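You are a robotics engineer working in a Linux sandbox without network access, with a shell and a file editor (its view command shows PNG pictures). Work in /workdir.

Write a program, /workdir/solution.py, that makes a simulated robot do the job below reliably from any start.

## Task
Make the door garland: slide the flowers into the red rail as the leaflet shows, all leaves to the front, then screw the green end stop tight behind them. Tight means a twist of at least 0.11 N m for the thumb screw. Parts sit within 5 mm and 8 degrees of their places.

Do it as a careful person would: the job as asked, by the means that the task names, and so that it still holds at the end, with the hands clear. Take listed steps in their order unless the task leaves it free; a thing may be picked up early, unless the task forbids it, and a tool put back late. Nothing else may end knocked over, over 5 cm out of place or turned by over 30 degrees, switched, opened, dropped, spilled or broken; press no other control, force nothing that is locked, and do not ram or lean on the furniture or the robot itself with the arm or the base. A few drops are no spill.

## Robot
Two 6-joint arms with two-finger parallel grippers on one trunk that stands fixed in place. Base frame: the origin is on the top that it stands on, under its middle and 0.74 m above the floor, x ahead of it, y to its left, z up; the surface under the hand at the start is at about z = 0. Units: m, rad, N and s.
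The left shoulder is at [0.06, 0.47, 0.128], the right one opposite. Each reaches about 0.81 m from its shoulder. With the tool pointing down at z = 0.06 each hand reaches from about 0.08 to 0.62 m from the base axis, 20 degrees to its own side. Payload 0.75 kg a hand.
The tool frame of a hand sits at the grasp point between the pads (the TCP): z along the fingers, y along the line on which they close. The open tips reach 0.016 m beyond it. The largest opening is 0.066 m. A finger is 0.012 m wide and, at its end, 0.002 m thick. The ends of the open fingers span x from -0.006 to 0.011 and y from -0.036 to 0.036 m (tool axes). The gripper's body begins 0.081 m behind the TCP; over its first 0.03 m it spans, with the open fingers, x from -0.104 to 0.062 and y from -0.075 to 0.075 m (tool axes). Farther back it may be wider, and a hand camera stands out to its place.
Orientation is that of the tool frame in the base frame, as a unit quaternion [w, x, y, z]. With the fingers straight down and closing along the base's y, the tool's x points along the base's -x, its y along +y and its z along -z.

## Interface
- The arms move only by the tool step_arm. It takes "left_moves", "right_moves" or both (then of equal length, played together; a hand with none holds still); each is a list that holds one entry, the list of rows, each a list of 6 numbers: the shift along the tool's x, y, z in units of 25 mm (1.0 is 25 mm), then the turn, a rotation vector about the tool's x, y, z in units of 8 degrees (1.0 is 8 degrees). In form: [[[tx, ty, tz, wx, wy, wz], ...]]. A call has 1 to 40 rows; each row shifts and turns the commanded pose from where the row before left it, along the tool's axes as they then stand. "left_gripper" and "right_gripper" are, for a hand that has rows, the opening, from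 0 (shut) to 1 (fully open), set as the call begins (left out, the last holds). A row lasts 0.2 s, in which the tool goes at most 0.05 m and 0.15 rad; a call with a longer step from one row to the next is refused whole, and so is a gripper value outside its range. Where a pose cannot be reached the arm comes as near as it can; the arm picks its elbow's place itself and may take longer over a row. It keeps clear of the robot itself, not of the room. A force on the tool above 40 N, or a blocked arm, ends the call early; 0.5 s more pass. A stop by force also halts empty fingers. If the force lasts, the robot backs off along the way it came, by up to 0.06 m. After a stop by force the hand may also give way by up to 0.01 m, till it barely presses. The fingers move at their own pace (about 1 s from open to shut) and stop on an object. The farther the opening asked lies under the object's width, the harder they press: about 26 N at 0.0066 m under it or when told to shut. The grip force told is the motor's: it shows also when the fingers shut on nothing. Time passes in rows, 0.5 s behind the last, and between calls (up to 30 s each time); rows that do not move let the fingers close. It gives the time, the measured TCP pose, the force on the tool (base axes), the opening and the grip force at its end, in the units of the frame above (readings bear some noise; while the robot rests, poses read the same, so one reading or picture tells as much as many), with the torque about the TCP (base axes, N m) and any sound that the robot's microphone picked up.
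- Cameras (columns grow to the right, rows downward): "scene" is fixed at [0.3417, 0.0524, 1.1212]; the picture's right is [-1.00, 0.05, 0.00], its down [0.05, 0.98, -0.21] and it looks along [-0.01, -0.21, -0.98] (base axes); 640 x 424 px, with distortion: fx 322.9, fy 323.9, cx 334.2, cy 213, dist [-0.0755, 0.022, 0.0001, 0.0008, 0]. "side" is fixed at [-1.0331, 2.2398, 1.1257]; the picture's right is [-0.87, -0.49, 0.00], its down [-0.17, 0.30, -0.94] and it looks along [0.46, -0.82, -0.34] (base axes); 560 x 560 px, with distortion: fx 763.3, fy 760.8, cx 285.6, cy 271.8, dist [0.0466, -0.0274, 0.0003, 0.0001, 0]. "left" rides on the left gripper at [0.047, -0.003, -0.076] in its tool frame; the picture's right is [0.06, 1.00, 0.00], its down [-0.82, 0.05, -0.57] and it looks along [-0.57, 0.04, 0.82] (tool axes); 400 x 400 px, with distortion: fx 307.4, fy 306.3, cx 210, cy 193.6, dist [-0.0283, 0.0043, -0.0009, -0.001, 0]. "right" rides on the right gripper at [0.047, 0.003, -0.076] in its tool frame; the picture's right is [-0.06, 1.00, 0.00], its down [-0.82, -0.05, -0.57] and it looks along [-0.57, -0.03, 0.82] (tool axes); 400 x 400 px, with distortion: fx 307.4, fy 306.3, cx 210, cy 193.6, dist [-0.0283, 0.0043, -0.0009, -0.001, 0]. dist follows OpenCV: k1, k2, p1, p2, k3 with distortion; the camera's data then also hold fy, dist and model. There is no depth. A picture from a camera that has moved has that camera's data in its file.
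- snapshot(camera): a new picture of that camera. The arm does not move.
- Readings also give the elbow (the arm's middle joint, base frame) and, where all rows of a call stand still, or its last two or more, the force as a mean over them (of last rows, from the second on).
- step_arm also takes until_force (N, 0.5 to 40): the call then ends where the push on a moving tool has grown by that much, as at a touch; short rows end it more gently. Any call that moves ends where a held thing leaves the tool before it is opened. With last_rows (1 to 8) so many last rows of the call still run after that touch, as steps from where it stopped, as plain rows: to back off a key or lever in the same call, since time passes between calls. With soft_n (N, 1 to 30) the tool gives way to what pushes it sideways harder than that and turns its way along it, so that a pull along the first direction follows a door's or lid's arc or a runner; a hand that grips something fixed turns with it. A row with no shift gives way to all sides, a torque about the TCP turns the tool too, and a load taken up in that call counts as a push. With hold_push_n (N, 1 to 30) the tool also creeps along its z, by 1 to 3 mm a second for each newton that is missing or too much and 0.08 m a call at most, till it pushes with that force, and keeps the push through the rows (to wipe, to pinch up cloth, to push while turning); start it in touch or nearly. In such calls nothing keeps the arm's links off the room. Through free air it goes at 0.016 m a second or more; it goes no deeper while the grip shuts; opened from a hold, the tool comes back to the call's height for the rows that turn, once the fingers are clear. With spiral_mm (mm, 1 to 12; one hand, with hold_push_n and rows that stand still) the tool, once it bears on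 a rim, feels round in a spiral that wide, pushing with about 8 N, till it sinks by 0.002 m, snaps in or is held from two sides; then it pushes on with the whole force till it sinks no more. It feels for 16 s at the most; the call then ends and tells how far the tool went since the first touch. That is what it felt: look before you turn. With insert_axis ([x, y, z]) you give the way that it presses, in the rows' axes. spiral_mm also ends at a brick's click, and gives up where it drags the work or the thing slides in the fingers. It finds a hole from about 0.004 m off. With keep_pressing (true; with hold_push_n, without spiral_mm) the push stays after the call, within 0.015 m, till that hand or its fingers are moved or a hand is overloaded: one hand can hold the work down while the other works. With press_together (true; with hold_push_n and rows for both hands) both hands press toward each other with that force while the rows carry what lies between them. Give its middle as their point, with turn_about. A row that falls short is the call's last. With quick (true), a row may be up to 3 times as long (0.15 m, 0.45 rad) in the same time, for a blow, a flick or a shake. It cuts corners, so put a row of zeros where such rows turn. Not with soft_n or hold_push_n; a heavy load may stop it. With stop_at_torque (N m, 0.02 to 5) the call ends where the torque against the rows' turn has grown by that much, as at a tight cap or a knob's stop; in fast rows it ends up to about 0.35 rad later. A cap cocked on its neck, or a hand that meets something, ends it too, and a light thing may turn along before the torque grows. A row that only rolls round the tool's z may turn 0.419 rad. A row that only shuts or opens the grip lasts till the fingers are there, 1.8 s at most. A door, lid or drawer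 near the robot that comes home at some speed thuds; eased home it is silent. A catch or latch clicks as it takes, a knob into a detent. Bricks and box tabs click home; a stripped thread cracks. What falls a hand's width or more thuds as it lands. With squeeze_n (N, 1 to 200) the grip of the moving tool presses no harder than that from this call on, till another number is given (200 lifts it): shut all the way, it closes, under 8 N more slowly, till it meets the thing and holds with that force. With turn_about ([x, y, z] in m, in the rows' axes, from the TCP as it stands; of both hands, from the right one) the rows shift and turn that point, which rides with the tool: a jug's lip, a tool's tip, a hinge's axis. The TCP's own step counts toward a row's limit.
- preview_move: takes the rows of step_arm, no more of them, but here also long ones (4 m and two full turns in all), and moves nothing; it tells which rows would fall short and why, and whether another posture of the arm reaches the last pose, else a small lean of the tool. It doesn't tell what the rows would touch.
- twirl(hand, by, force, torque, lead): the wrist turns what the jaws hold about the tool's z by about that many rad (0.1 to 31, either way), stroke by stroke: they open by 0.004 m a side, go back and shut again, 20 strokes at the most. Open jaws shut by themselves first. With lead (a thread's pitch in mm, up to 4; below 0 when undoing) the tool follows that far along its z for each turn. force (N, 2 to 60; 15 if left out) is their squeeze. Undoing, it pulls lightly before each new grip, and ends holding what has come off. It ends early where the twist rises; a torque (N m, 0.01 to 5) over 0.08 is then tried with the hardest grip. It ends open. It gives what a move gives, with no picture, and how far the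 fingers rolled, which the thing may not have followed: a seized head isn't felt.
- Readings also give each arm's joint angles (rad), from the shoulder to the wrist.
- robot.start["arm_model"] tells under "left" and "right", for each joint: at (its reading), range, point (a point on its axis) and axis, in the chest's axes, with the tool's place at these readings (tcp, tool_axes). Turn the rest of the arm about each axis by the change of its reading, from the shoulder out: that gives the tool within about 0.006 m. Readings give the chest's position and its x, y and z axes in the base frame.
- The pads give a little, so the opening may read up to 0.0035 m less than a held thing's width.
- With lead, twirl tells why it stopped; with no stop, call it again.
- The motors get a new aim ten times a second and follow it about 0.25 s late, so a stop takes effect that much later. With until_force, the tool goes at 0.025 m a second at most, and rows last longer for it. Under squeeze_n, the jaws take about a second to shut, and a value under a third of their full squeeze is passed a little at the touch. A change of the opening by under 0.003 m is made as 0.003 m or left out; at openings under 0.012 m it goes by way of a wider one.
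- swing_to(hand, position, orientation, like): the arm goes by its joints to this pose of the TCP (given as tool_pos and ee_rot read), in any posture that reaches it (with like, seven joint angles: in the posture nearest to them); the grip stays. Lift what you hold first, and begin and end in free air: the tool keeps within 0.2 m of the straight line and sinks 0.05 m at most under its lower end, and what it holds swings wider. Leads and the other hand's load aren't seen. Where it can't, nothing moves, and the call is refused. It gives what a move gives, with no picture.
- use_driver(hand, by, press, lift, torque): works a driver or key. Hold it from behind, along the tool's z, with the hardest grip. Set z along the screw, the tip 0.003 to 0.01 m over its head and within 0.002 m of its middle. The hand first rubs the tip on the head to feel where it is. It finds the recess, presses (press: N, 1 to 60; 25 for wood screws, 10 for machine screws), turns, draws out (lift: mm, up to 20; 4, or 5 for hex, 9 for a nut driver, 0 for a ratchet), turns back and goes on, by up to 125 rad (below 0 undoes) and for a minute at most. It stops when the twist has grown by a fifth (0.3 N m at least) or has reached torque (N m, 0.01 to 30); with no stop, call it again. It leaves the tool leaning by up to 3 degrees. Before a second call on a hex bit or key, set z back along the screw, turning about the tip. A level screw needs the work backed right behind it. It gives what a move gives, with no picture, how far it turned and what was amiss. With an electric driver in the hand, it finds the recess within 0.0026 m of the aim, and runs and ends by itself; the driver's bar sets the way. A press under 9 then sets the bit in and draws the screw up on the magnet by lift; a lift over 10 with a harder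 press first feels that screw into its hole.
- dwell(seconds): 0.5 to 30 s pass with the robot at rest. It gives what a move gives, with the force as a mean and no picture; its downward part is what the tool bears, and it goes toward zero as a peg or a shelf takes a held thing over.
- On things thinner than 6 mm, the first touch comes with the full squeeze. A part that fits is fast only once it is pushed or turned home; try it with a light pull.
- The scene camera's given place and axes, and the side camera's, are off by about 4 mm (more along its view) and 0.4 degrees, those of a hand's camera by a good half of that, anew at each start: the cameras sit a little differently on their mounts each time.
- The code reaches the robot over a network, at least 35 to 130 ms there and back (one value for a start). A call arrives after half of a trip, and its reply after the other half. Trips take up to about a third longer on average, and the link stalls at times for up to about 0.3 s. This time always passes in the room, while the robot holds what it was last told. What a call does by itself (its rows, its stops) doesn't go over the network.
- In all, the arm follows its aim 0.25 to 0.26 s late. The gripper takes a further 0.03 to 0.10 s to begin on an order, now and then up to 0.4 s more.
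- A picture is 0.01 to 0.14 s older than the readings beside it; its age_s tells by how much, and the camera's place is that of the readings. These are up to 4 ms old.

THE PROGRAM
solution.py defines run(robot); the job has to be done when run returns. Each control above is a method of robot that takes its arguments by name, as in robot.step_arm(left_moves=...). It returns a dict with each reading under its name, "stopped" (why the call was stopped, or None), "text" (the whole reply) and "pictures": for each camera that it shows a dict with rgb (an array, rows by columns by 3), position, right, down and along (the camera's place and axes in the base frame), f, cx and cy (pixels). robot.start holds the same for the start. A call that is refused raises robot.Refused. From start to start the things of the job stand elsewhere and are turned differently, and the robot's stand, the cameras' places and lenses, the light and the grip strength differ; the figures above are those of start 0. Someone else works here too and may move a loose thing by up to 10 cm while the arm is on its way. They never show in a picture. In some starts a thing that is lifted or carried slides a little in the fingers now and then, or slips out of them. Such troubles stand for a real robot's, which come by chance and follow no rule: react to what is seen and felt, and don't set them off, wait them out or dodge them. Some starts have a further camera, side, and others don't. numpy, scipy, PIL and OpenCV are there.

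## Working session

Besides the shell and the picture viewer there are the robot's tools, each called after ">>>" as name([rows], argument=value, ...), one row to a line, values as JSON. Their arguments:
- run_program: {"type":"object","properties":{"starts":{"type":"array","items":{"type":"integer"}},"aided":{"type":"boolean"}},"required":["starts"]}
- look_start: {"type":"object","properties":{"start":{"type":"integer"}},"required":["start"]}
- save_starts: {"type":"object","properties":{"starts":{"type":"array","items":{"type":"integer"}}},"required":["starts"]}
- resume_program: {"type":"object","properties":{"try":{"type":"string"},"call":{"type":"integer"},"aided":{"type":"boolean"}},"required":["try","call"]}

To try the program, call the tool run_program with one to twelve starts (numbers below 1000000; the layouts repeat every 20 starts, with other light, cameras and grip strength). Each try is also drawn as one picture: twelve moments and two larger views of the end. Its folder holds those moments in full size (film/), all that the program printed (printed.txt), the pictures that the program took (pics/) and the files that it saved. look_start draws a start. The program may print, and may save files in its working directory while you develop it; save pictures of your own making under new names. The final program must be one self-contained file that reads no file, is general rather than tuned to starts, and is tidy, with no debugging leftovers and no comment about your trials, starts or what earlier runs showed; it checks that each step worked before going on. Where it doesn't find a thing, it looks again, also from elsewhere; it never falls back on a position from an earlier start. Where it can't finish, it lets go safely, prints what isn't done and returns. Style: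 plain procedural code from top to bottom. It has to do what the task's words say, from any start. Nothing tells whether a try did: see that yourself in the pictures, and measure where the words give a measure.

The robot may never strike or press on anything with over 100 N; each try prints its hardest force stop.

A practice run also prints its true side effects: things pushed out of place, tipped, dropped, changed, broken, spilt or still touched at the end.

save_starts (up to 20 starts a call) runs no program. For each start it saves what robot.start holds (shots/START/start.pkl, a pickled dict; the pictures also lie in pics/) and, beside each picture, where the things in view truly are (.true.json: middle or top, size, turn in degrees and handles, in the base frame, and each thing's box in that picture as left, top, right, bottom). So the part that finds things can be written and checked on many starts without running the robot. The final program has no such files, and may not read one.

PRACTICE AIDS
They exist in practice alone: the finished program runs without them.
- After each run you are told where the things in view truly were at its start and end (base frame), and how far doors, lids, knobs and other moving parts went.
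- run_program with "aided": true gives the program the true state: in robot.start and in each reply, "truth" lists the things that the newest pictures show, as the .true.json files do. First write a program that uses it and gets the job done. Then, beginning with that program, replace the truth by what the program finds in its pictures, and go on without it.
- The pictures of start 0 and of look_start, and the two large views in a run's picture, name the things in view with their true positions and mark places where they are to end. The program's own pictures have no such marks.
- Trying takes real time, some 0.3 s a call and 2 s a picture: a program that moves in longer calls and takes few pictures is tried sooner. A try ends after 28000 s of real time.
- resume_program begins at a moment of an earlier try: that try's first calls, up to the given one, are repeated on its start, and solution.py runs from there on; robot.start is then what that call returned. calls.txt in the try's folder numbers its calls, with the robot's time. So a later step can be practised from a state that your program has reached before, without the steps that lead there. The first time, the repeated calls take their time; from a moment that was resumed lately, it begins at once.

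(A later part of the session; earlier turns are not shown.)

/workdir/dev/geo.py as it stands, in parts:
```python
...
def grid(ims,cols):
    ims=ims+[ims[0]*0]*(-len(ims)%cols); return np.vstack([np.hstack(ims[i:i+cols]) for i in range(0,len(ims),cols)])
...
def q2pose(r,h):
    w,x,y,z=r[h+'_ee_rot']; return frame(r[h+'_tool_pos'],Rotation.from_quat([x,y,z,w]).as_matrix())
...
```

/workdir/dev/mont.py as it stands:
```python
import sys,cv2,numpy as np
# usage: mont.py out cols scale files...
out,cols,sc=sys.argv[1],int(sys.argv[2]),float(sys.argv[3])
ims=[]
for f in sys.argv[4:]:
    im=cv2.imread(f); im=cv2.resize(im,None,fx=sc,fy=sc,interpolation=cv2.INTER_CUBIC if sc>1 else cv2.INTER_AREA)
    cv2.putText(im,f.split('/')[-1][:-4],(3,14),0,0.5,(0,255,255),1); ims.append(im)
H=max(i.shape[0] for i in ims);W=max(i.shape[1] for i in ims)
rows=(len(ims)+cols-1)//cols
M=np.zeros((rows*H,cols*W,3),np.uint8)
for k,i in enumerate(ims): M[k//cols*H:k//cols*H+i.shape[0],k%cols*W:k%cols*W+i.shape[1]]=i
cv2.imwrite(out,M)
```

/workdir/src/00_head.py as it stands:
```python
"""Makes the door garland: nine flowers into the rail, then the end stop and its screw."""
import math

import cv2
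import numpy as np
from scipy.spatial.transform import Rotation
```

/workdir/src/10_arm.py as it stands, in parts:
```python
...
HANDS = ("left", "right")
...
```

```bash
cd /workdir && cat src/30_fit.py dev/boot.py dev/geo.py
```

```text
# ---------------------------------------------------------------- fitting models to pictures

def develop(picture):
    """A picture with the lens distortion taken out, and the chance of each paint at each pixel."""
    lens = np.array([[picture["f"], 0, picture["cx"]], [0, picture.get("fy", picture["f"]), picture["cy"]], [0, 0, 1]])
    size = picture["rgb"].shape[1::-1]
    maps = cv2.initUndistortRectifyMap(lens, np.asarray(picture.get("dist", np.zeros(5)), float), None, lens,
                                       size, cv2.CV_32FC1)
    rgb = cv2.remap(picture["rgb"].astype(np.float32), *maps, cv2.INTER_CUBIC, borderMode=cv2.BORDER_REPLICATE)
    rgb = cv2.GaussianBlur(np.clip(rgb, 0, 255), (0, 0), 0.7)
    axes = np.column_stack([picture["right"], picture["down"], picture["along"]])
    given = frame(picture["position"], Rotation.from_matrix(axes).as_matrix())
    return {"rgb": rgb, "paints": paint_chances(rgb), "focal": np.diag(lens)[:2], "centre": lens[:2, 2],
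            "size": np.array(size), "given": given, "pose": given, "hiders": []}


def pixels_of(view, points):
    """Pixels of points in the camera's frame."""
    return points[..., :2] / np.maximum(points[..., 2:], 1e-4) * view["focal"] + view["centre"]


def rays_of(view, pixels):
    pixels = np.asarray(pixels, float)
    return np.concatenate([(pixels - view["centre"]) / view["focal"], np.ones(pixels.shape[:-1] + (1,))], -1)


def seen_at(view, points):
    return pixels_of(view, apply(inverse(view["pose"]), points))


def on_level(view, pixels, z):
    """Where the rays of some pixels meet a level plane."""
    rays, eye = rays_of(view, pixels) @ view["pose"][:3, :3].T, view["pose"][:3, 3]
    return eye + rays * (z - eye[2]) / np.minimum(rays[..., 2:], -1e-3)


def sample(image, pixels):
    pixels = pixels.astype(np.float32)
    return cv2.remap(image, pixels[..., 0], pixels[..., 1], cv2.INTER_LINEAR, borderMode=cv2.BORDER_REPLICATE)


def first_hit(parts, pose, rays):
    """Depth and number of the first part that each ray meets (-1 for none); pose is in the camera's frame."""
    back = np.linalg.inv(pose)
    eye, ways = back[:3, 3], (rays @ back[:3, :3].T).astype(np.float32)
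    lengths = (ways ** 2).sum(1)
    depth, which = np.full(len(rays), np.inf), np.full(len(rays), -1)
    for number, part in enumerate(parts):
        to_middle = part["middle"] - eye
        near = np.flatnonzero(to_middle @ to_middle - (ways @ to_middle) ** 2 / lengths < part["radius"] ** 2)
        if not len(near):
            continue
        slope = part["planes"][:, :3] @ ways[near].T
        slope[slope == 0] = 1e-9
        meet = -(part["planes"][:, :3] @ eye + part["planes"][:, 3]).astype(np.float32)[:, None] / slope
        enter, leave = np.where(slope < 0, meet, 0).max(0), np.where(slope > 0, meet, np.inf).min(0)
        hit = (enter < leave) & (enter < depth[near])
        depth[near[hit]], which[near[hit]] = enter[hit], number
    return depth, which


def hidden(view, rays, depth, others=()):
    """Which rays are blocked, nearer than depth, by the fingers or by other things given in the camera's frame."""
    blocked = np.zeros(len(rays), bool)
    for parts, pose in [*view["hiders"], *others]:
        blocked |= first_hit(parts, pose, rays)[0] < depth
    return blocked


def outline(view, parts, pose, spacing, inset, others=()):
    """Points on a model's visible borders between paints: model points, normals, inner and outer paints."""
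    points, normals, numbers = [], [], []
    for number, part in enumerate(parts):
        if not part["traced"]:
            continue
        corners = part["points"]
        depth = apply(pose, corners)[:, 2] - 0.02
        if depth.max() <= 0:
            continue
        if depth.min() < 0:
            front, rear = corners[depth > 0], corners[depth <= 0]
            share = (depth[depth > 0][:, None] / (depth[depth > 0][:, None] - depth[depth <= 0]))[..., None]
            corners = np.vstack([front, (front[:, None] + share * (rear - front[:, None])).reshape(-1, 3)])
        seen = apply(pose, corners)
        pixels = pixels_of(view, seen)
        if (pixels.max(0) < 0).any() or (pixels.min(0) > view["size"]).any():
            continue
        a = cv2.convexHull(pixels.astype(np.float32), returnPoints=False)[:, 0]
        b = np.roll(a, -1)
        sides = pixels[b] - pixels[a]
        lengths = np.linalg.norm(sides, axis=1)
        ends = np.cumsum(lengths)
        marks = np.arange(spacing / 2, ends[-1], spacing)
        side = np.searchsorted(ends, marks)
        share = 1 - (ends[side] - marks) / lengths[side]
        a, b = a[side], b[side]
        share = share * seen[a, 2] / (share * seen[a, 2] + (1 - share) * seen[b, 2])
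        points.append(corners[a] + share[:, None] * (corners[b] - corners[a]))
        normals.append(sides[side][:, ::-1] * [1, -1] / lengths[side, None])
        numbers.append(np.full(len(side), number))
    if not points:
        return np.zeros((0, 3)), np.zeros((0, 2)), np.zeros(0, int), np.zeros(0, int)
    points, normals, numbers = np.vstack(points), np.vstack(normals), np.concatenate(numbers)
    pixels = pixels_of(view, apply(pose, points))
    keep = ((pixels > 3) & (pixels < view["size"] - 4)).all(1)
    points, normals, numbers, pixels = points[keep], normals[keep], numbers[keep], pixels[keep]
    rays = rays_of(view, np.vstack([pixels + k * normals for k in (-inset, -0.3, 0.3, inset)]))
    depth = np.tile(apply(pose, points)[:, 2], 4)
    paint = np.array([part["paint"] for part in parts] + [ANY])
    hit = first_hit(parts, pose, rays)[1].reshape(4, -1)
    inner, outer = paint[hit[1]], paint[hit[2]]
    keep = (hit[1] == numbers) & (inner != outer) & (paint[hit[0]] == inner) & (paint[hit[3]] == outer)
    keep &= ~hidden(view, rays, depth + 0.004, others).reshape(4, -1).any(0)
    return points[keep], normals[keep], inner[keep], outer[keep]


def find_edges(view, pixels, normals, inner, outer, reach, inset):
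    """Along each normal, the offset of the best border between the two paints, and how good it is."""
    steps = np.arange(-reach - inset, reach + inset + 0.1, 0.5)
    gap = int(round(2 * inset))
    line = pixels[:, None] + steps[:, None] * normals[:, None]
    along = normals[:, None, ::-1] * [1, -1]
    colours = sum(sample(view["rgb"], line + k * along) for k in (-1, 0, 1)) / 3
    cells = np.clip(np.round(line).astype(int), 0, view["size"] - 1)
    chances = view["paints"][cells[..., 1], cells[..., 0]]
    rows = np.arange(len(pixels))
    is_inner = chances[rows, :, inner]
    is_outer = np.where(outer[:, None] == ANY, 1 - is_inner, chances[rows, :, outer])
    match = np.sqrt(np.clip(is_inner[:, :-2 * gap] * is_outer[:, 2 * gap:], 0, 1))
    change = np.linalg.norm(colours[:, gap + 1:1 - gap] - colours[:, gap - 1:-1 - gap], axis=2)
    offsets = steps[gap:-gap]
    peak = np.zeros(change.shape, bool)
    peak[:, 1:-1] = (change[:, 1:-1] >= change[:, :-2]) & (change[:, 1:-1] > change[:, 2:])
    merit = peak * match * change / (change + 6)
    best = np.clip((merit * (1 - 0.5 * (offsets / reach) ** 2)).argmax(1), 1, len(offsets) - 2)
    left, middle, right = (change[rows, best + k] for k in (-1, 0, 1))
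    fine = np.clip(0.5 * (left - right) / np.minimum(left - 2 * middle + right, -1e-6), -1, 1)
    return offsets[best] + 0.5 * fine, merit[rows, best]


def nudged(pose, step, pivot):
    """A pose shifted and turned about one of its own points; the step is in the outer frame."""
    point = apply(pose, pivot)
    spin = turn(step[3:])
    return frame(point + step[:3] + spin @ (pose[:3, 3] - point), spin @ pose[:3, :3])


def step_between(pose, other, pivot):
    return np.r_[apply(other, pivot) - apply(pose, pivot), turn_of(other[:3, :3] @ pose[:3, :3].T)]


def edge_terms(view, parts, pose, pivot, reach, spacing, others=()):
    """For a model at a pose in the room: how a step moves its edge points, their offsets and their merits."""
    back = inverse(view["pose"])
    in_camera = back @ pose
    inset = 2.5 if apply(in_camera, pivot)[2] < 0.17 else 1.5
    points, normals, inner, outer = outline(view, parts, in_camera, spacing, inset, others)
    if len(points) < 3:
        return np.zeros((0, 6)), np.zeros(0), np.zeros(0)
    seen = apply(in_camera, points)
    offsets, merits = find_edges(view, pixels_of(view, seen), normals, inner, outer, reach, inset)
    across = normals * view["focal"] / seen[:, 2:]
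    pull = np.column_stack([across, -(across * seen[:, :2]).sum(1) / seen[:, 2]]) @ back[:3, :3]
    return np.hstack([pull, np.cross(apply(pose, points) - apply(pose, pivot), pull)]), offsets, merits


def fit(view, parts, guess, spread, pivot=(0, 0, 0), reaches=(10, 7, 5, 3, 3), spacing=4, others=(), prior=None):
    """Refines a pose on a picture's edges. spread tells how far it may lie from the prior (or the guess):
    three shifts and three turns in the room's axes. Returns the pose, the share of its edges that
    were found, and the information matrix of what they tell."""
    pose, prior = guess, guess if prior is None else prior
    firmness = np.diag(np.asarray(spread, float) ** -2.0) if np.ndim(spread) == 1 else spread
    found, told = 0.0, np.zeros((6, 6))
    for reach in reaches:
        slopes, offsets, merits = edge_terms(view, parts, pose, pivot, reach, spacing, others)
        if len(offsets) < 6:
            return pose, 0.0, np.zeros((6, 6))
        to_prior, step = step_between(pose, prior, pivot), np.zeros(6)
        for width in (0.6, 0.4, 0.25, 0.25):
            miss = offsets - slopes @ step
            weights = merits * (merits > 0.08) / (1 + (miss / max(width * reach, 0.7)) ** 2) ** 2 * spacing / 8
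            told = slopes.T @ (slopes * weights[:, None])
            step = np.linalg.solve(told + firmness, slopes.T @ (weights * offsets) + firmness @ to_prior)
        pose = nudged(pose, step, pivot)
        found = np.mean((merits > 0.15) & (np.abs(offsets - slopes @ step) < 1.5))
    return pose, found, told


# bootstrap colour rules
from scipy.spatial import ConvexHull
PAINTS=("blue","wood","green","white","dark","red","orange","yellow","gold","rose")
BLUE,WOOD,GREEN,WHITE,DARK,RED,ORANGE,YELLOW,GOLD,ROSE=range(10); ANY=-1
def paint_chances(rgb):
    hsv=cv2.cvtColor(rgb/255,cv2.COLOR_RGB2HSV);h,s,v=hsv[...,0],hsv[...,1],hsv[...,2]*255
    sg=lambda x:1/(1+np.exp(-np.clip(x,-30,30)))
    def hue(c,w,soft=3): return sg((w-np.abs((h-c+180)%360-180))/soft)
    P=np.stack([hue(212,25)*sg((s-.45)/.05),hue(31,8,2)*sg((s-.3)/.04)*sg((.8-s)/.04),hue(120,50)*sg((s-.3)/.05)*sg((v-12)/3),
      sg((.3-s)/.04)*sg((v-55)/8),sg((42-v)/6),hue(345,28)*sg((s-.22)/.05)*sg((v-30)/6),hue(15,12)*sg((s-.72)/.04),hue(42,12,2)*sg((s-.72)/.04),
      np.maximum(hue(44,12,2)*sg((s-.5)/.05),sg((v-225)/10)*sg((.6-s)/.05)),hue(355,18)*sg((s-.6)/.05)*sg((110-v)/10)],-1)
    return P.astype(np.float32)
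def part(paint,points,traced=True):
    points=np.asarray(points,float)*MM
    planes=np.unique(np.round(ConvexHull(points).equations,6),axis=0).astype(np.float32)
    middle=(points.min(0)+points.max(0))/2
    return dict(paint=paint,points=points,planes=planes,middle=middle,radius=np.linalg.norm(points-middle,axis=1).max(),traced=traced)
def prism(paint,plan,low,high,traced=True): return part(paint,[(x,y,z) for z in (low,high) for x,y in plan],traced)
def box(paint,x,y,z,traced=True): return prism(paint,[(a,b) for a in x for b in y],*z,traced)
def turned(paint,profile,sides=20,at=(0,0),traced=True):
    ring=np.arange(sides)*2*math.pi/sides
    return part(paint,[(at[0]+r*math.cos(a),at[1]+r*math.sin(a),z) for r,z in profile for a in ring],traced)
import pickle,sys,json,os
for f in ('src/00_head.py','src/10_arm.py','dev/boot.py','src/30_fit.py'): exec(open('/workdir/'+f).read())
np.set_printoptions(precision=3,suppress=True,linewidth=170)
G=dict(hw=15,iw=12,fl=4,wt=12,lt=13,y0=-23,ly=24,gap=5.5,chx=4,chy=6,hr=2.8,rx=-35,ey=4,bh=9,bw=12,b1=43,b2=320,bl=20,eb=12,ew=12,eh=9,eg=.5,px=-20,py=-280,pr=8,ph=22,sg=.5)
def rail_model(g):
    P=[box(RED,(-g['hw'],g['hw']),(g['y0'],g['y0']+390),(0,g['fl']))]
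    y1=g['y0']+390
    for s in (-1,1):
        P.append(box(RED,(s*g['iw'],s*g['hw']),(g['y0'],g['ly']),(g['fl'],g['wt'])))
        plan=[(s*g['hw'],g['ly']),(s*(g['gap']+g['chx']),g['ly']),(s*g['gap'],g['ly']+g['chy']),(s*g['gap'],y1-g['ey']),(s*g['hw'],y1-g['ey'])]
        P.append(box(RED,(s*g['iw'],s*g['hw']),(g['ly'],y1),(g['fl'],g['lt']-1)))
        P.append(prism(RED,plan,g['lt']-3,g['lt']-.3))
        P.append(prism(GOLD,plan,g['lt']-.3,g['lt']))
        for b in (g['b1'],g['b2']):
            P.append(box(WOOD,(s*(g['hw']+g['sg']),s*(g['hw']+g['bw'])),(b,b+g['bl']),(0,g['bh'])))
    P.append(box(RED,(-g['hw'],g['hw']),(y1-g['ey'],y1),(g['fl'],g['lt'])))
    P.append(turned(DARK,[(g['hr'],g['fl']-.1),(g['hr'],g['fl']+.05)]))
    P.append(box(WOOD,(-g['ew'],g['ew']),(g['y0']-g['eb'],g['y0']-g['eg']),(0,g['eh'])))
    P.append(box(WOOD,(-g['ew'],g['ew']),(y1+g['eg'],y1+g['eb']),(0,g['eh'])))
    cx,cy=-g['rx'],g['y0']+155
    P.append(box(BLUE,(cx-130,cx+130),(cy-330,cy+330),(-.3,0)))
    P.append(turned(WOOD,[(g['pr'],0),(g['pr'],g['ph'])],at=(cx+g['px'],cy+g['py'])))
    return P
def draw(view,items,scale=2):
    im=cv2.resize(np.clip(view['rgb'][:,:,::-1]*1.25,0,255).astype(np.uint8),None,fx=scale,fy=scale,interpolation=cv2.INTER_CUBIC)
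    for parts,pose in items:
        T=np.linalg.inv(view['pose'])@pose
        pts,n,i,o=outline(view,parts,T,3,1.5)
        if len(pts)==0: continue
        px=pixels_of(view,apply(T,pts)); off,m=find_edges(view,px,n,i,o,3,2)
        for p,d,mm in zip(px,off,m):
            cv2.circle(im,tuple(np.round(((p+.5)*scale-.5)*8).astype(int)),7,(0,255,0) if mm>.15 and abs(d)<1.5 else (255,0,255),-1,cv2.LINE_AA,3)
    return im
def grid(ims,cols):
    ims=ims+[ims[0]*0]*(-len(ims)%cols); return np.vstack([np.hstack(ims[i:i+cols]) for i in range(0,len(ims),cols)])
def load_pic(base):
    d=json.load(open(base+'.json')); d['rgb']=cv2.imread(base+'.png')[:,:,::-1].copy(); return d
def true_of(truth,name): return [t for t in truth if t['name']==name]
def q2pose(r,h):
    w,x,y,z=r[h+'_ee_rot']; return frame(r[h+'_tool_pos'],Rotation.from_quat([x,y,z,w]).as_matrix())
F=dict(xa=-6,xb=6,zt=16,tt=2.5,xc=-20,xd=26,tb=26,xe=-20,xf=26,off=0)
def finger_model(g,w):
    P=[]
    for s in (-1,1):
        i=w/2+g['off']
        P.append(part(DARK,[(g['xa'],s*i,g['zt']),(g['xb'],s*i,g['zt']),(g['xa'],s*(i+g['tt']),g['zt']),(g['xb'],s*(i+g['tt']),g['zt']),
           (g['xc'],s*i,-40),(g['xd'],s*i,-40),(g['xe'],s*(i+g['tb']),-40),(g['xf'],s*(i+g['tb']),-40)]))
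    return P
def bundle(make,g,free,obs,iters,spacing=4,gsd=3.0,verbose=True):
    """obs: dict(view,pose,spread,pivot,arg). optimises poses and shape parameters"""
    g=dict(g); g0=dict(g)
    for reach in iters:
        H=np.eye(len(free))/gsd**2; b=np.array([(g0[k]-g[k])/gsd**2 for k in free]); back=[]; fs=[]
        for o in obs:
            v=o['view']; M=make(g,*o.get('arg',())); bk=inverse(v['pose']); T=bk@o['pose']; piv=o['pivot']
            inset=2.5 if apply(T,piv)[2]<0.17 else 1.5
            pts,n,i,ou=outline(v,M,T,spacing,inset)
            if len(pts)<8: back.append(None); continue
            seen=apply(T,pts); px=pixels_of(v,seen); off,m=find_edges(v,px,n,i,ou,reach,inset)
            ac=n*v['focal']/seen[:,2:]; pull=np.column_stack([ac,-(ac*seen[:,:2]).sum(1)/seen[:,2]])@bk[:3,:3]
            A=np.hstack([pull,np.cross(apply(o['pose'],pts)-apply(o['pose'],piv),pull)])
            # shape jacobian through nearest hull edge
            V=np.vstack([p['points'] for p in M]); ea=[];eb=[];base=0
            best=np.full(len(pts),1e9); IA=np.zeros(len(pts),int);IB=IA.copy();TT=np.zeros(len(pts))
            for p in M:
                k=len(p['points'])
                if p['traced']:
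                    sel=np.flatnonzero((i==p['paint'])&(np.abs((pts@p['planes'][:,:3].T+p['planes'][:,3]).max(1))<2e-5))
                    if len(sel):
                        if k<=20: a,c=np.triu_indices(k,1)
                        else:
                            hh=cv2.convexHull(pixels_of(v,apply(T,p['points'])).astype(np.float32),returnPoints=False)[:,0]; a,c=hh,np.roll(hh,-1)
                        d=p['points'][c]-p['points'][a]; rel=pts[sel,None]-p['points'][a]
                        t=np.clip((rel*d).sum(2)/np.maximum((d*d).sum(1),1e-12),0,1); dist=np.linalg.norm(rel-t[...,None]*d,axis=2); j=dist.argmin(1); r=np.arange(len(sel))
                        up=dist[r,j]<best[sel]; s2=sel[up]; best[s2]=dist[r,j][up]; IA[s2]=base+a[j][up]; IB[s2]=base+c[j][up]; TT[s2]=t[r,j][up]
                base+=k
            key=o.get('arg',())
            cache=bundle.cache
            ck=(make,tuple(sorted(g.items())),key,tuple(free))
            if ck not in cache:
                if len(cache)>40: cache.clear()
                cache[ck]=[(np.vstack([p['points'] for p in make({**g,k:g[k]+.01},*key)])-V)/.01 for k in free]
            B=np.column_stack([(((1-TT)[:,None]*D[IA]+TT[:,None]*D[IB])@o['pose'][:3,:3].T*pull).sum(1) for D in cache[ck]]) if free else np.zeros((len(pts),0))
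            w=m*(m>.08)/(1+(off/max(.4*reach,.7))**2)**2*spacing/8*(best<1e-4)
            firm=np.diag(np.array(o['spread'])**-2.); tp=step_between(o['pose'],o['prior'],piv)
            Haa=A.T@(A*w[:,None])+firm; Hab=A.T@(B*w[:,None]); ba=A.T@(w*off)+firm@tp
            K=np.linalg.solve(Haa,np.column_stack([Hab,ba]))
            H+=B.T@(B*w[:,None])-Hab.T@K[:,:-1]; b+=B.T@(w*off)-Hab.T@K[:,-1]; back.append(K)
            o['found']=np.mean((m>.15)&(np.abs(off)<1.5)); o['told']=Haa-firm; fs.append(o['found'])
        d=np.linalg.solve(H,b) if free else np.zeros(0)
        for k,x in zip(free,d): g[k]+=x
        for o,K in zip(obs,back):
            if K is not None: o['pose']=nudged(o['pose'],K[:,-1]-K[:,:-1]@d,o['pivot'])
    if verbose and free: print('found',np.mean(fs).round(2),{k:(round(float(g[k]),2),round(float(s),2)) for k,s in zip(free,np.sqrt(np.diag(np.linalg.inv(H))))})
    return g
bundle.cache={}
```

View /workdir/start0/pics/000_scene.png

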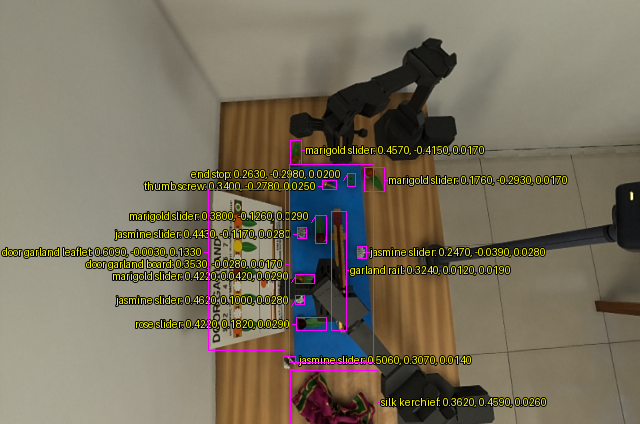

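```bash
cd /workdir && ls v runs/005_start13/pics runs/002_start0/pics && cat dev/t_geo.py dev/g1.py dev/g2.py dev/dump.py
```

```text
runs/002_start0/pics:
000_left.json
000_left.png
000_right.json
000_right.png
000_scene.json
000_scene.png
000_side.json
000_side.png
007_right.json
007_right.png
009_right.json
009_right.png
011_right.json
011_right.png
014_right.json
014_right.png
016_right.json
016_right.png
019_right.json
019_right.png
021_right.json
021_right.png
023_right.json
023_right.png
027_right.json
027_right.png
029_left.json
029_left.png

runs/005_start13/pics:
000_left.json
000_left.png
000_right.json
000_right.png
000_scene.json
000_scene.png
000_side.json
000_side.png
005_right.json
005_right.png
007_right.json
007_right.png
009_right.json
009_right.png
012_right.json
012_right.png
018_left.json
018_left.png
020_left.json
020_left.png
023_left.json
023_left.png
033_right.json
033_right.png
035_right.json
035_right.png
037_right.json
037_right.png
040_right.json
040_right.png
046_left.json
046_left.png
049_left.json
049_left.png
051_left.json
051_left.png
062_right.json
062_right.png
064_right.json
064_right.png
066_right.json
066_right.png
068_right.json
068_right.png
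074_left.json
074_left.png
077_left.json
077_left.png
079_left.json
079_left.png
089_right.json
089_right.png
091_right.json
091_right.png
093_right.json
093_right.png
096_right.json
096_right.png
102_left.json
102_left.png
104_left.json
104_left.png
106_left.json
106_left.png
119_left.json
119_left.png
121_left.json
121_left.png
123_left.json
123_left.png
126_left.json
126_left.png
132_right.json
132_right.png
134_right.json
134_right.png
136_right.json
136_right.png

v:
g_jasmine_0.png
g_jasmine_45.png
g_jasmine_90.png
g_jasmine_above.png
g_jasmine_at.png
g_jasmine_held.png
g_jasmine_shut.png
g_orange_0.png
g_orange_45.png
g_orange_90.png
g_orange_above.png
g_orange_at.png
g_orange_held.png
g_orange_shut.png
g_rose_0.png
g_rose_45.png
g_rose_90.png
g_rose_above.png
g_rose_at.png
g_rose_held.png
g_rose_shut.png
g_screw_0.png
g_screw_45.png
g_screw_90.png
g_screw_above.png
g_screw_at.png
g_screw_held.png
g_screw_shut.png
g_stop_0.png
g_stop_45.png
g_stop_90.png
g_stop_above.png
g_stop_at.png
g_stop_held.png
g_stop_shut.png
m.png
sc.png
sc0.png
sc1.png
sc2.png
sc3.png
sc4.png
import pickle
def run(robot):
    start_arms(robot); log=[]
    T=robot.start['truth']
    def snap(c,tag):
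        s=robot.snapshot(camera=c); log.append(dict(snap=c,tag=tag,pic=s['pictures'][c],r=S['reply'],truth=s.get('truth')))
    def go(h,p,R,**kw):
        P=frame(p,R); st=move_read(h,[P],**kw)
        e=inverse(P)@read_pose(h)
        log.append(dict(h=h,err=(read_pose(h)[:3,3]-p)*1000,rot=np.degrees(turn_of(e[:3,:3])),st=st,fr=S['friction'][h].copy(),r=S['reply']))
        if st: print(st)
    def show(h,o,tag,yaw0):
        # h holds, o looks horizontally
        sg=SIDE[o]
        snap(h,tag+' held')
        P=np.array([0.30,0.0,0.17])
        go(h,P,down(yaw0))
        Rt=np.array([[0,0,0.],[0,0,0],[0,0,0]])
        z=np.array([math.sin(20*DEG),-sg*math.cos(20*DEG),-0.12]); z=unit(z)
        x=unit(np.cross(z,Z))*sg; y=np.cross(z,x)
        Ro=np.column_stack([x,y,z])
        z=unit([0.35,-sg*0.8,-0.5]); Ro=down(heading(z),-58*DEG)
        look=P+[0,0,-0.012]-0.115*unit([z[0],z[1],0])
        go(o,look-0.05*unit([z[0],z[1],0]),Ro); go(o,look,Ro)
        for dy in (0,45,90):
            go(h,P,down(yaw0+dy*DEG*SIDE[h])); snap(o,f'{tag} {dy}')
        go(o,look-0.08*unit([z[0],z[1],0]),Ro)
    go('left',[0.25,0.35,0.25],down(0))
    def fetch(h,p,yaw,z,tag,yaw0):
        R=down(yaw)
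        go(h,[p[0],p[1],0.14],R); 
        go(h,[p[0],p[1],z+0.04],R); snap(h,tag+' above')
        go(h,[p[0],p[1],z],R,speed=0.06); snap(h,tag+' at')
        set_grip(h,0,rest=3); print(tag,opening(h),S['reply'][h+'_finger_force'])
        snap(h,tag+' shut')
        go(h,[p[0],p[1],0.14],R)
        show(h,'left' if h=='right' else 'right',tag,yaw0)
        go(h,[p[0],p[1],0.14],R); go(h,[p[0],p[1],z+0.001],R,speed=0.08)
        set_grip(h,0.066,rest=3); go(h,[p[0],p[1],0.14],R)
    fetch('right',[0.4565,-0.168],0,0.042,'orange',90*DEG)
    fetch('right',[0.376,-0.255],(-146+90+180)*DEG-math.pi,0.041,'jasmine',90*DEG)
    fetch('right',[0.333,-0.308],45*DEG,0.068,'screw',90*DEG)
    fetch('right',[0.252,-0.306],65*DEG,0.034,'stop',90*DEG)
    go('right',[0.25,-0.35,0.25],down(0))
    go('left',[0.25,0.35,0.25],down(0))
    fetch('left',[0.4565,0.182],0,0.042,'rose',-90*DEG)
    pickle.dump(log,open('log.pkl','wb'))
exec(open('/workdir/dev/geo.py').read())
import time
M=rail_model(G); ims=[]
pics=[load_pic('runs/002_start0/pics/'+n) for n in ('009_right','011_right')]+[load_pic('runs/003_start13/pics/'+n) for n in ('107_right','109_right','111_right','114_right')]
for p in pics:
    v=develop(p); t=time.time()
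    g=frame([0.318,-0.183+0.023,0.012])
    pose,f,I=fit(v,M,g,[.01,.01,.01,.07,.07,.07],pivot=[0,.02,.01],reaches=(30,24,18,12,8,5,3,3))
    print(f,step_between(g,pose,[0,0,0])*np.r_[[1000]*3,[57.3]*3],time.time()-t)
    ims.append(draw(v,[(M,pose)],2)[:640,80:720])
cv2.imwrite('v/m.png',grid(ims,3))
exec(open('/workdir/dev/geo.py').read())
obs=[]
def add(p,r,h):
    v=develop(p); T=q2pose(r,h); v['pose']=inverse(T)@v['given']
    obs.append(dict(view=v,pose=np.eye(4),prior=np.eye(4),pivot=[0,0,0],spread=[.0015]*3+[.004]*3,arg=(round(r[h+'_gripper_width']*1000,1),)))
for s in range(20):
    d=pickle.load(open(f'shots/{s}/start.pkl','rb'))
    for h in HANDS: add(d['pictures'][h],d,h)
for e in pickle.load(open('runs/005_start13/log.pkl','rb')):
    if 'snap' in e and e['tag'].split()[1] in('held',): add(e['pic'],e['r'],e['snap'])
g=bundle(finger_model,F,list(F)[:-1],obs,(20,15,10,8,6,4,3,3),gsd=8)
print(np.array([step_between(np.eye(4),o['pose'],[0,0,0])[:3]*1000 for o in obs[:40]]).reshape(20,6).std(0))
ims=[draw(o['view'],[(finger_model(g,*o['arg']),o['pose'])],1.2) for o in obs[:4]+obs[-4:]]
cv2.imwrite('v/m.png',grid(ims,4))
import json,glob
for s in range(20):
    T={}
    for c in ['scene','side','left','right']:
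        try: d=json.load(open(f'shots/{s}/pics/000_{c}.true.json'))
        except Exception as e: continue
        for t in d['things']:
            T[(t['name'],tuple(t['centre']))]=t
    print('---',s)
    for t in T.values():
        print('  ',t['name'],t['centre'],t.get('size') if 'slider' not in t['name'] else '',t.get('yaw'),t.get('tilt'))
```

```bash
cd /workdir && python dev/mont.py v/m.png 4 1.1 runs/002_start0/pics/009_right.png runs/002_start0/pics/011_right.png runs/002_start0/pics/014_right.png runs/002_start0/pics/016_right.png v/g_orange_above.png v/g_orange_at.png v/g_jasmine_held.png v/g_screw_45.png v/g_stop_above.png v/g_jasmine_45.png v/g_stop_45.png v/g_rose_above.png
```

```text
(no output)
```

View /workdir/v/m.png

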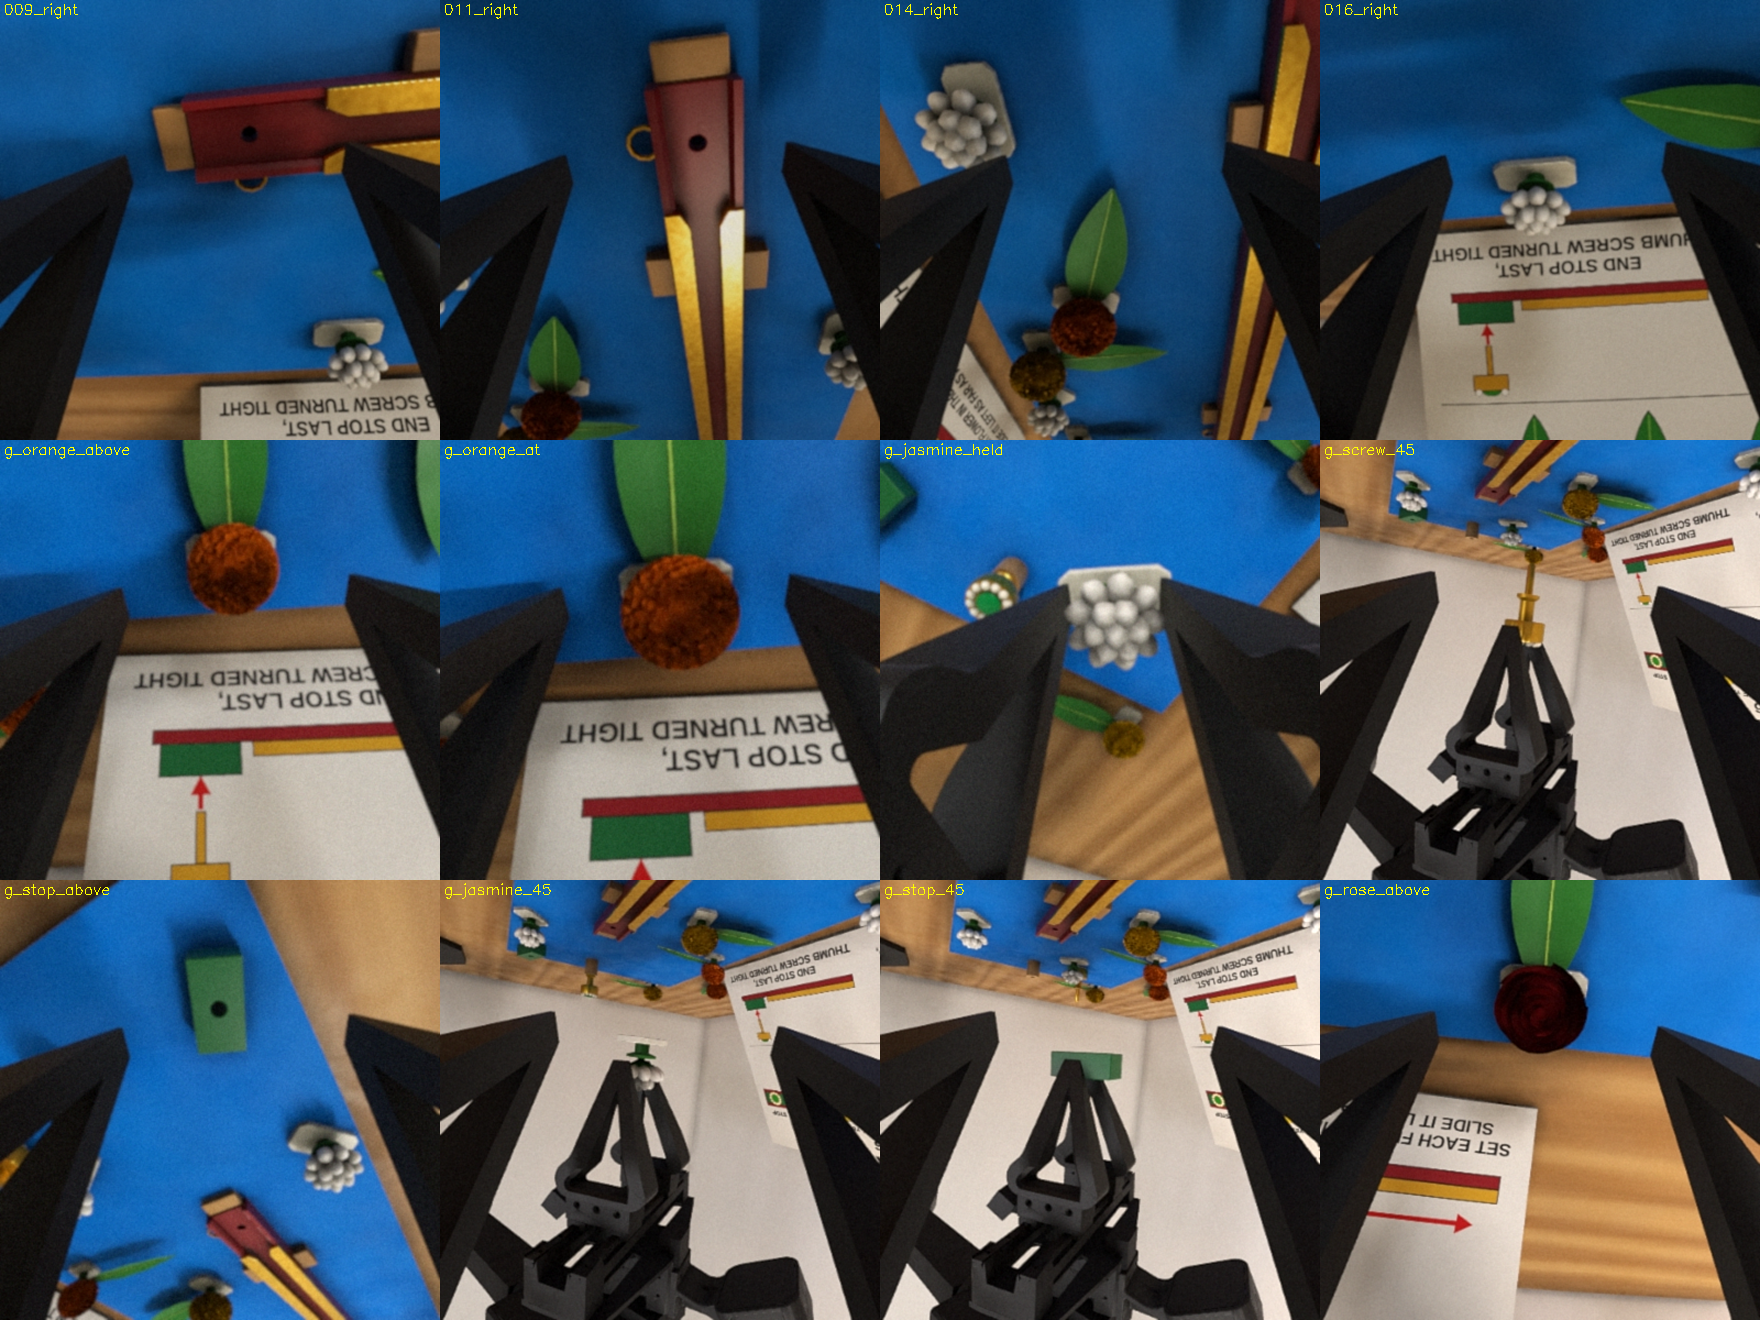

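```bash
cd /workdir && cat > dev/g3.py <<'EOF'
exec(open('/workdir/dev/geo.py').read())
L=pickle.load(open('runs/004_start8/log.pkl','rb'))
S_=[e for e in L if 'snap' in e]
print(len(S_), S_[0].keys())
ims=[]
for i,e in enumerate(S_):
    T=q2pose(e['r'],e['snap']); 
    im=cv2.resize(e['pic']['rgb'][:,:,::-1],(200,200),interpolation=cv2.INTER_AREA); cv2.putText(im,f"{i} {e['snap'][0]}",(2,14),0,.5,(0,255,255),1); ims.append(im)
cv2.imwrite('v/m.png',grid(ims,10))
print([t for t in S_[0]['truth'] if 'rail' in t['name'] or 'board' in t['name']])
EOF
python dev/g3.py
```

```text
65 dict_keys(['snap', 'pic', 'r', 'truth'])Traceback (most recent call last):
  File "/workdir/dev/g3.py", line 7, in <module>
    T=q2pose(e['r'],e['snap']);
  File "<string>", line 40, in q2pose
KeyError: 'scene_ee_rot'
```

View /workdir/v/m.png

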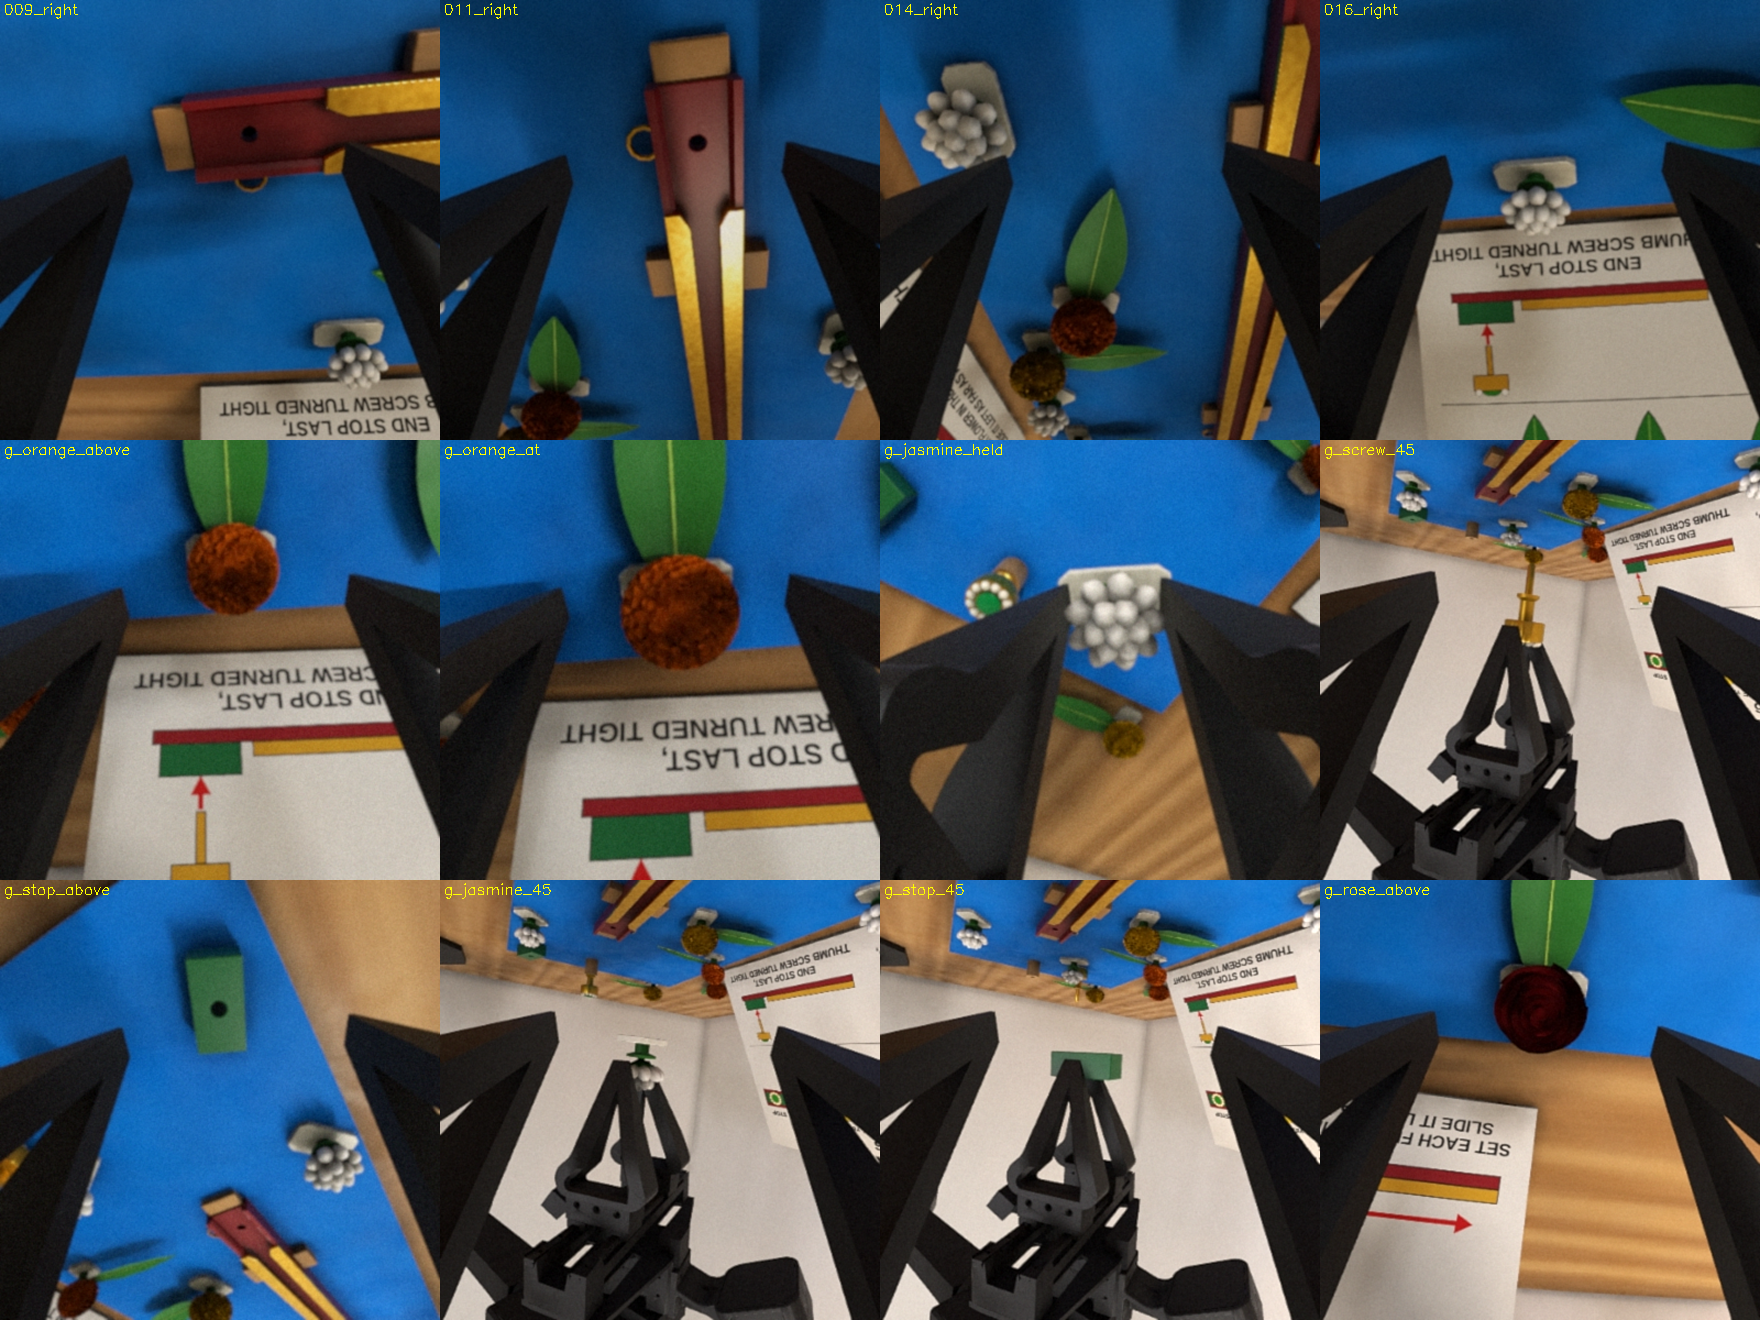

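```bash
cd /workdir && sed -i "s/if 'snap' in e\]/if e.get('snap') in HANDS]/" dev/g3.py && sed -i 's/(200,200)/(160,160)/' dev/g3.py && python dev/g3.py
```

```text
64 dict_keys(['snap', 'pic', 'r', 'truth'])
[{'name': 'door garland board', 'centre': [0.353, -0.028, 0.017], 'size': [0.66, 0.26, 0.034], 'yaw': -90.0, 'tilt': 0, 'foot_top_z': [0.0, 0.034]}, {'name': 'garland rail', 'centre': [0.324, 0.012, 0.019], 'size': [0.39, 0.043, 0.013], 'yaw': -90.0, 'tilt': 0, 'foot_top_z': [0.012, 0.025]}]
```

View /workdir/v/m.png

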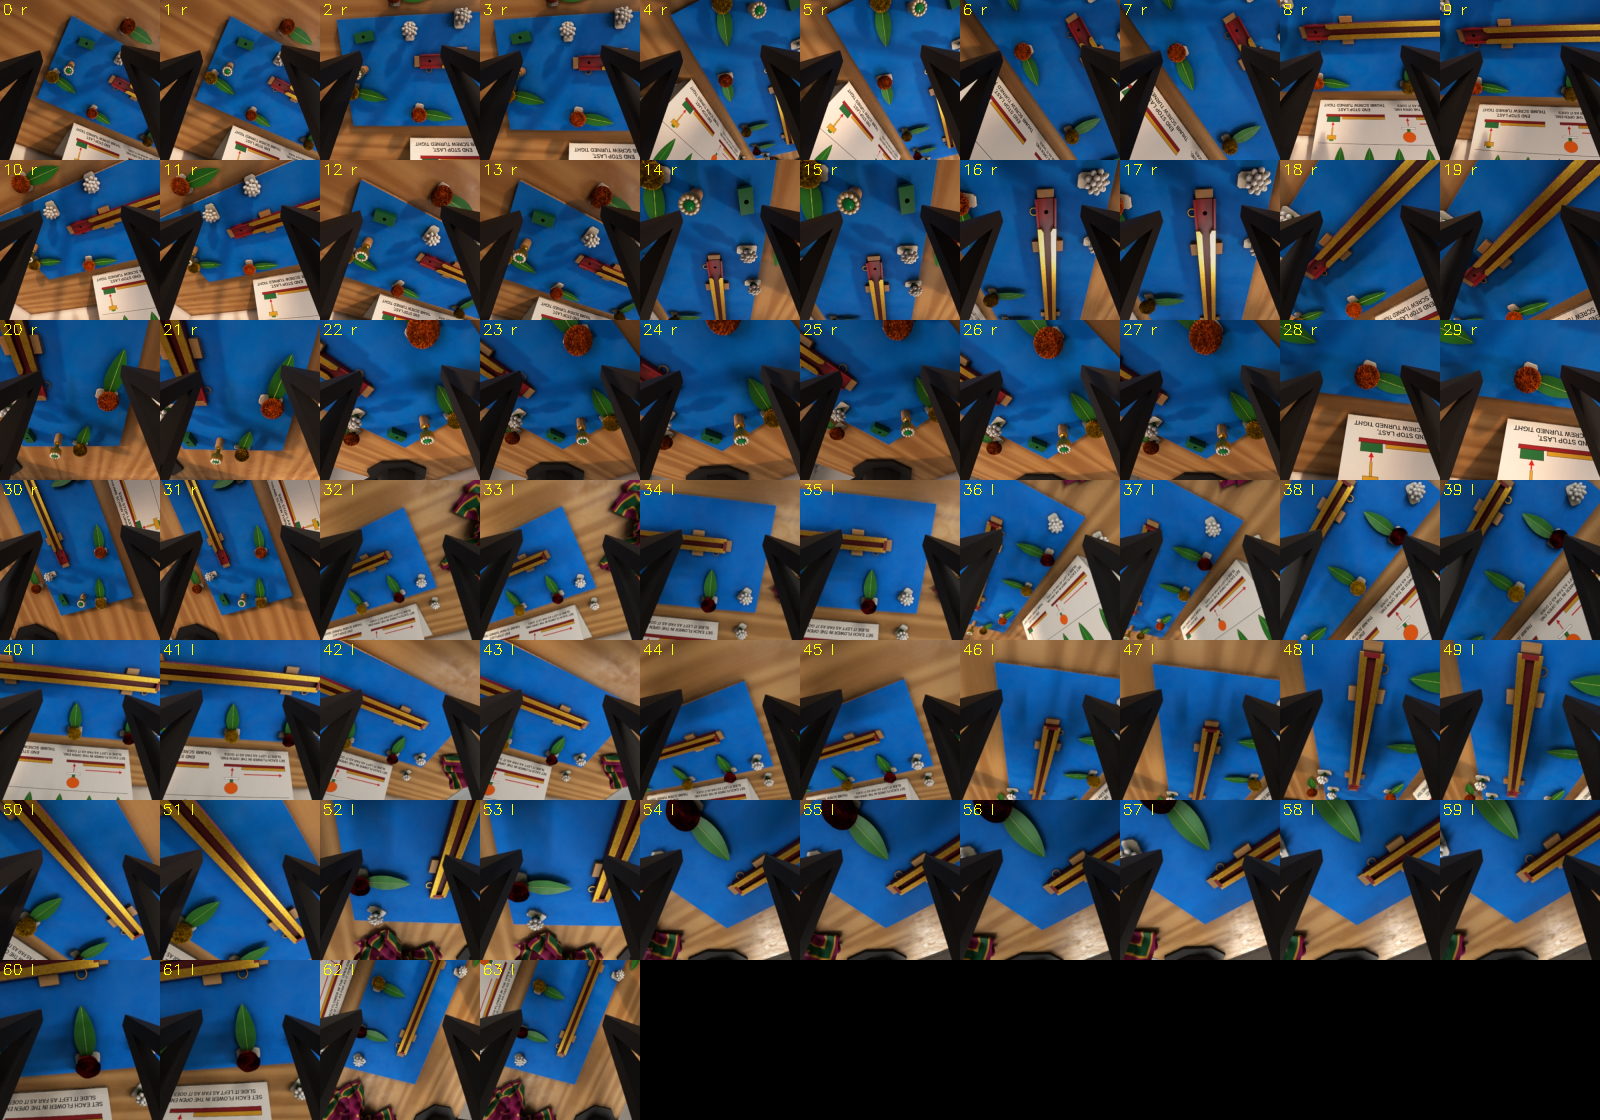

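```bash
cd /workdir && cat > dev/g4.py <<'EOF'
exec(open('/workdir/dev/geo.py').read())
def crop(f,x,y,w=190,s=3,gain=1.6):
    im=cv2.imread(f)[y:y+w,x:x+w].astype(np.float32)
    im=255*(im/255)**0.7
    return cv2.resize(im,None,fx=s,fy=s,interpolation=cv2.INTER_CUBIC).clip(0,255).astype(np.uint8)
L=[e for e in pickle.load(open('runs/004_start8/log.pkl','rb')) if e.get('snap') in HANDS]
for i in (52,56,47,17): cv2.imwrite(f'v/t{i}.png',L[i]['pic']['rgb'][:,:,::-1])
ims=[crop('runs/002_start0/pics/009_right.png',130,10),crop('runs/002_start0/pics/011_right.png',140,20),crop('v/t17.png',120,60),crop('v/t52.png',190,90),crop('v/t56.png',190,80),crop('v/t47.png',130,170)]
cv2.imwrite('v/m.png',grid(ims,3))
EOF
python dev/g4.py
```

```text
(no output)
```

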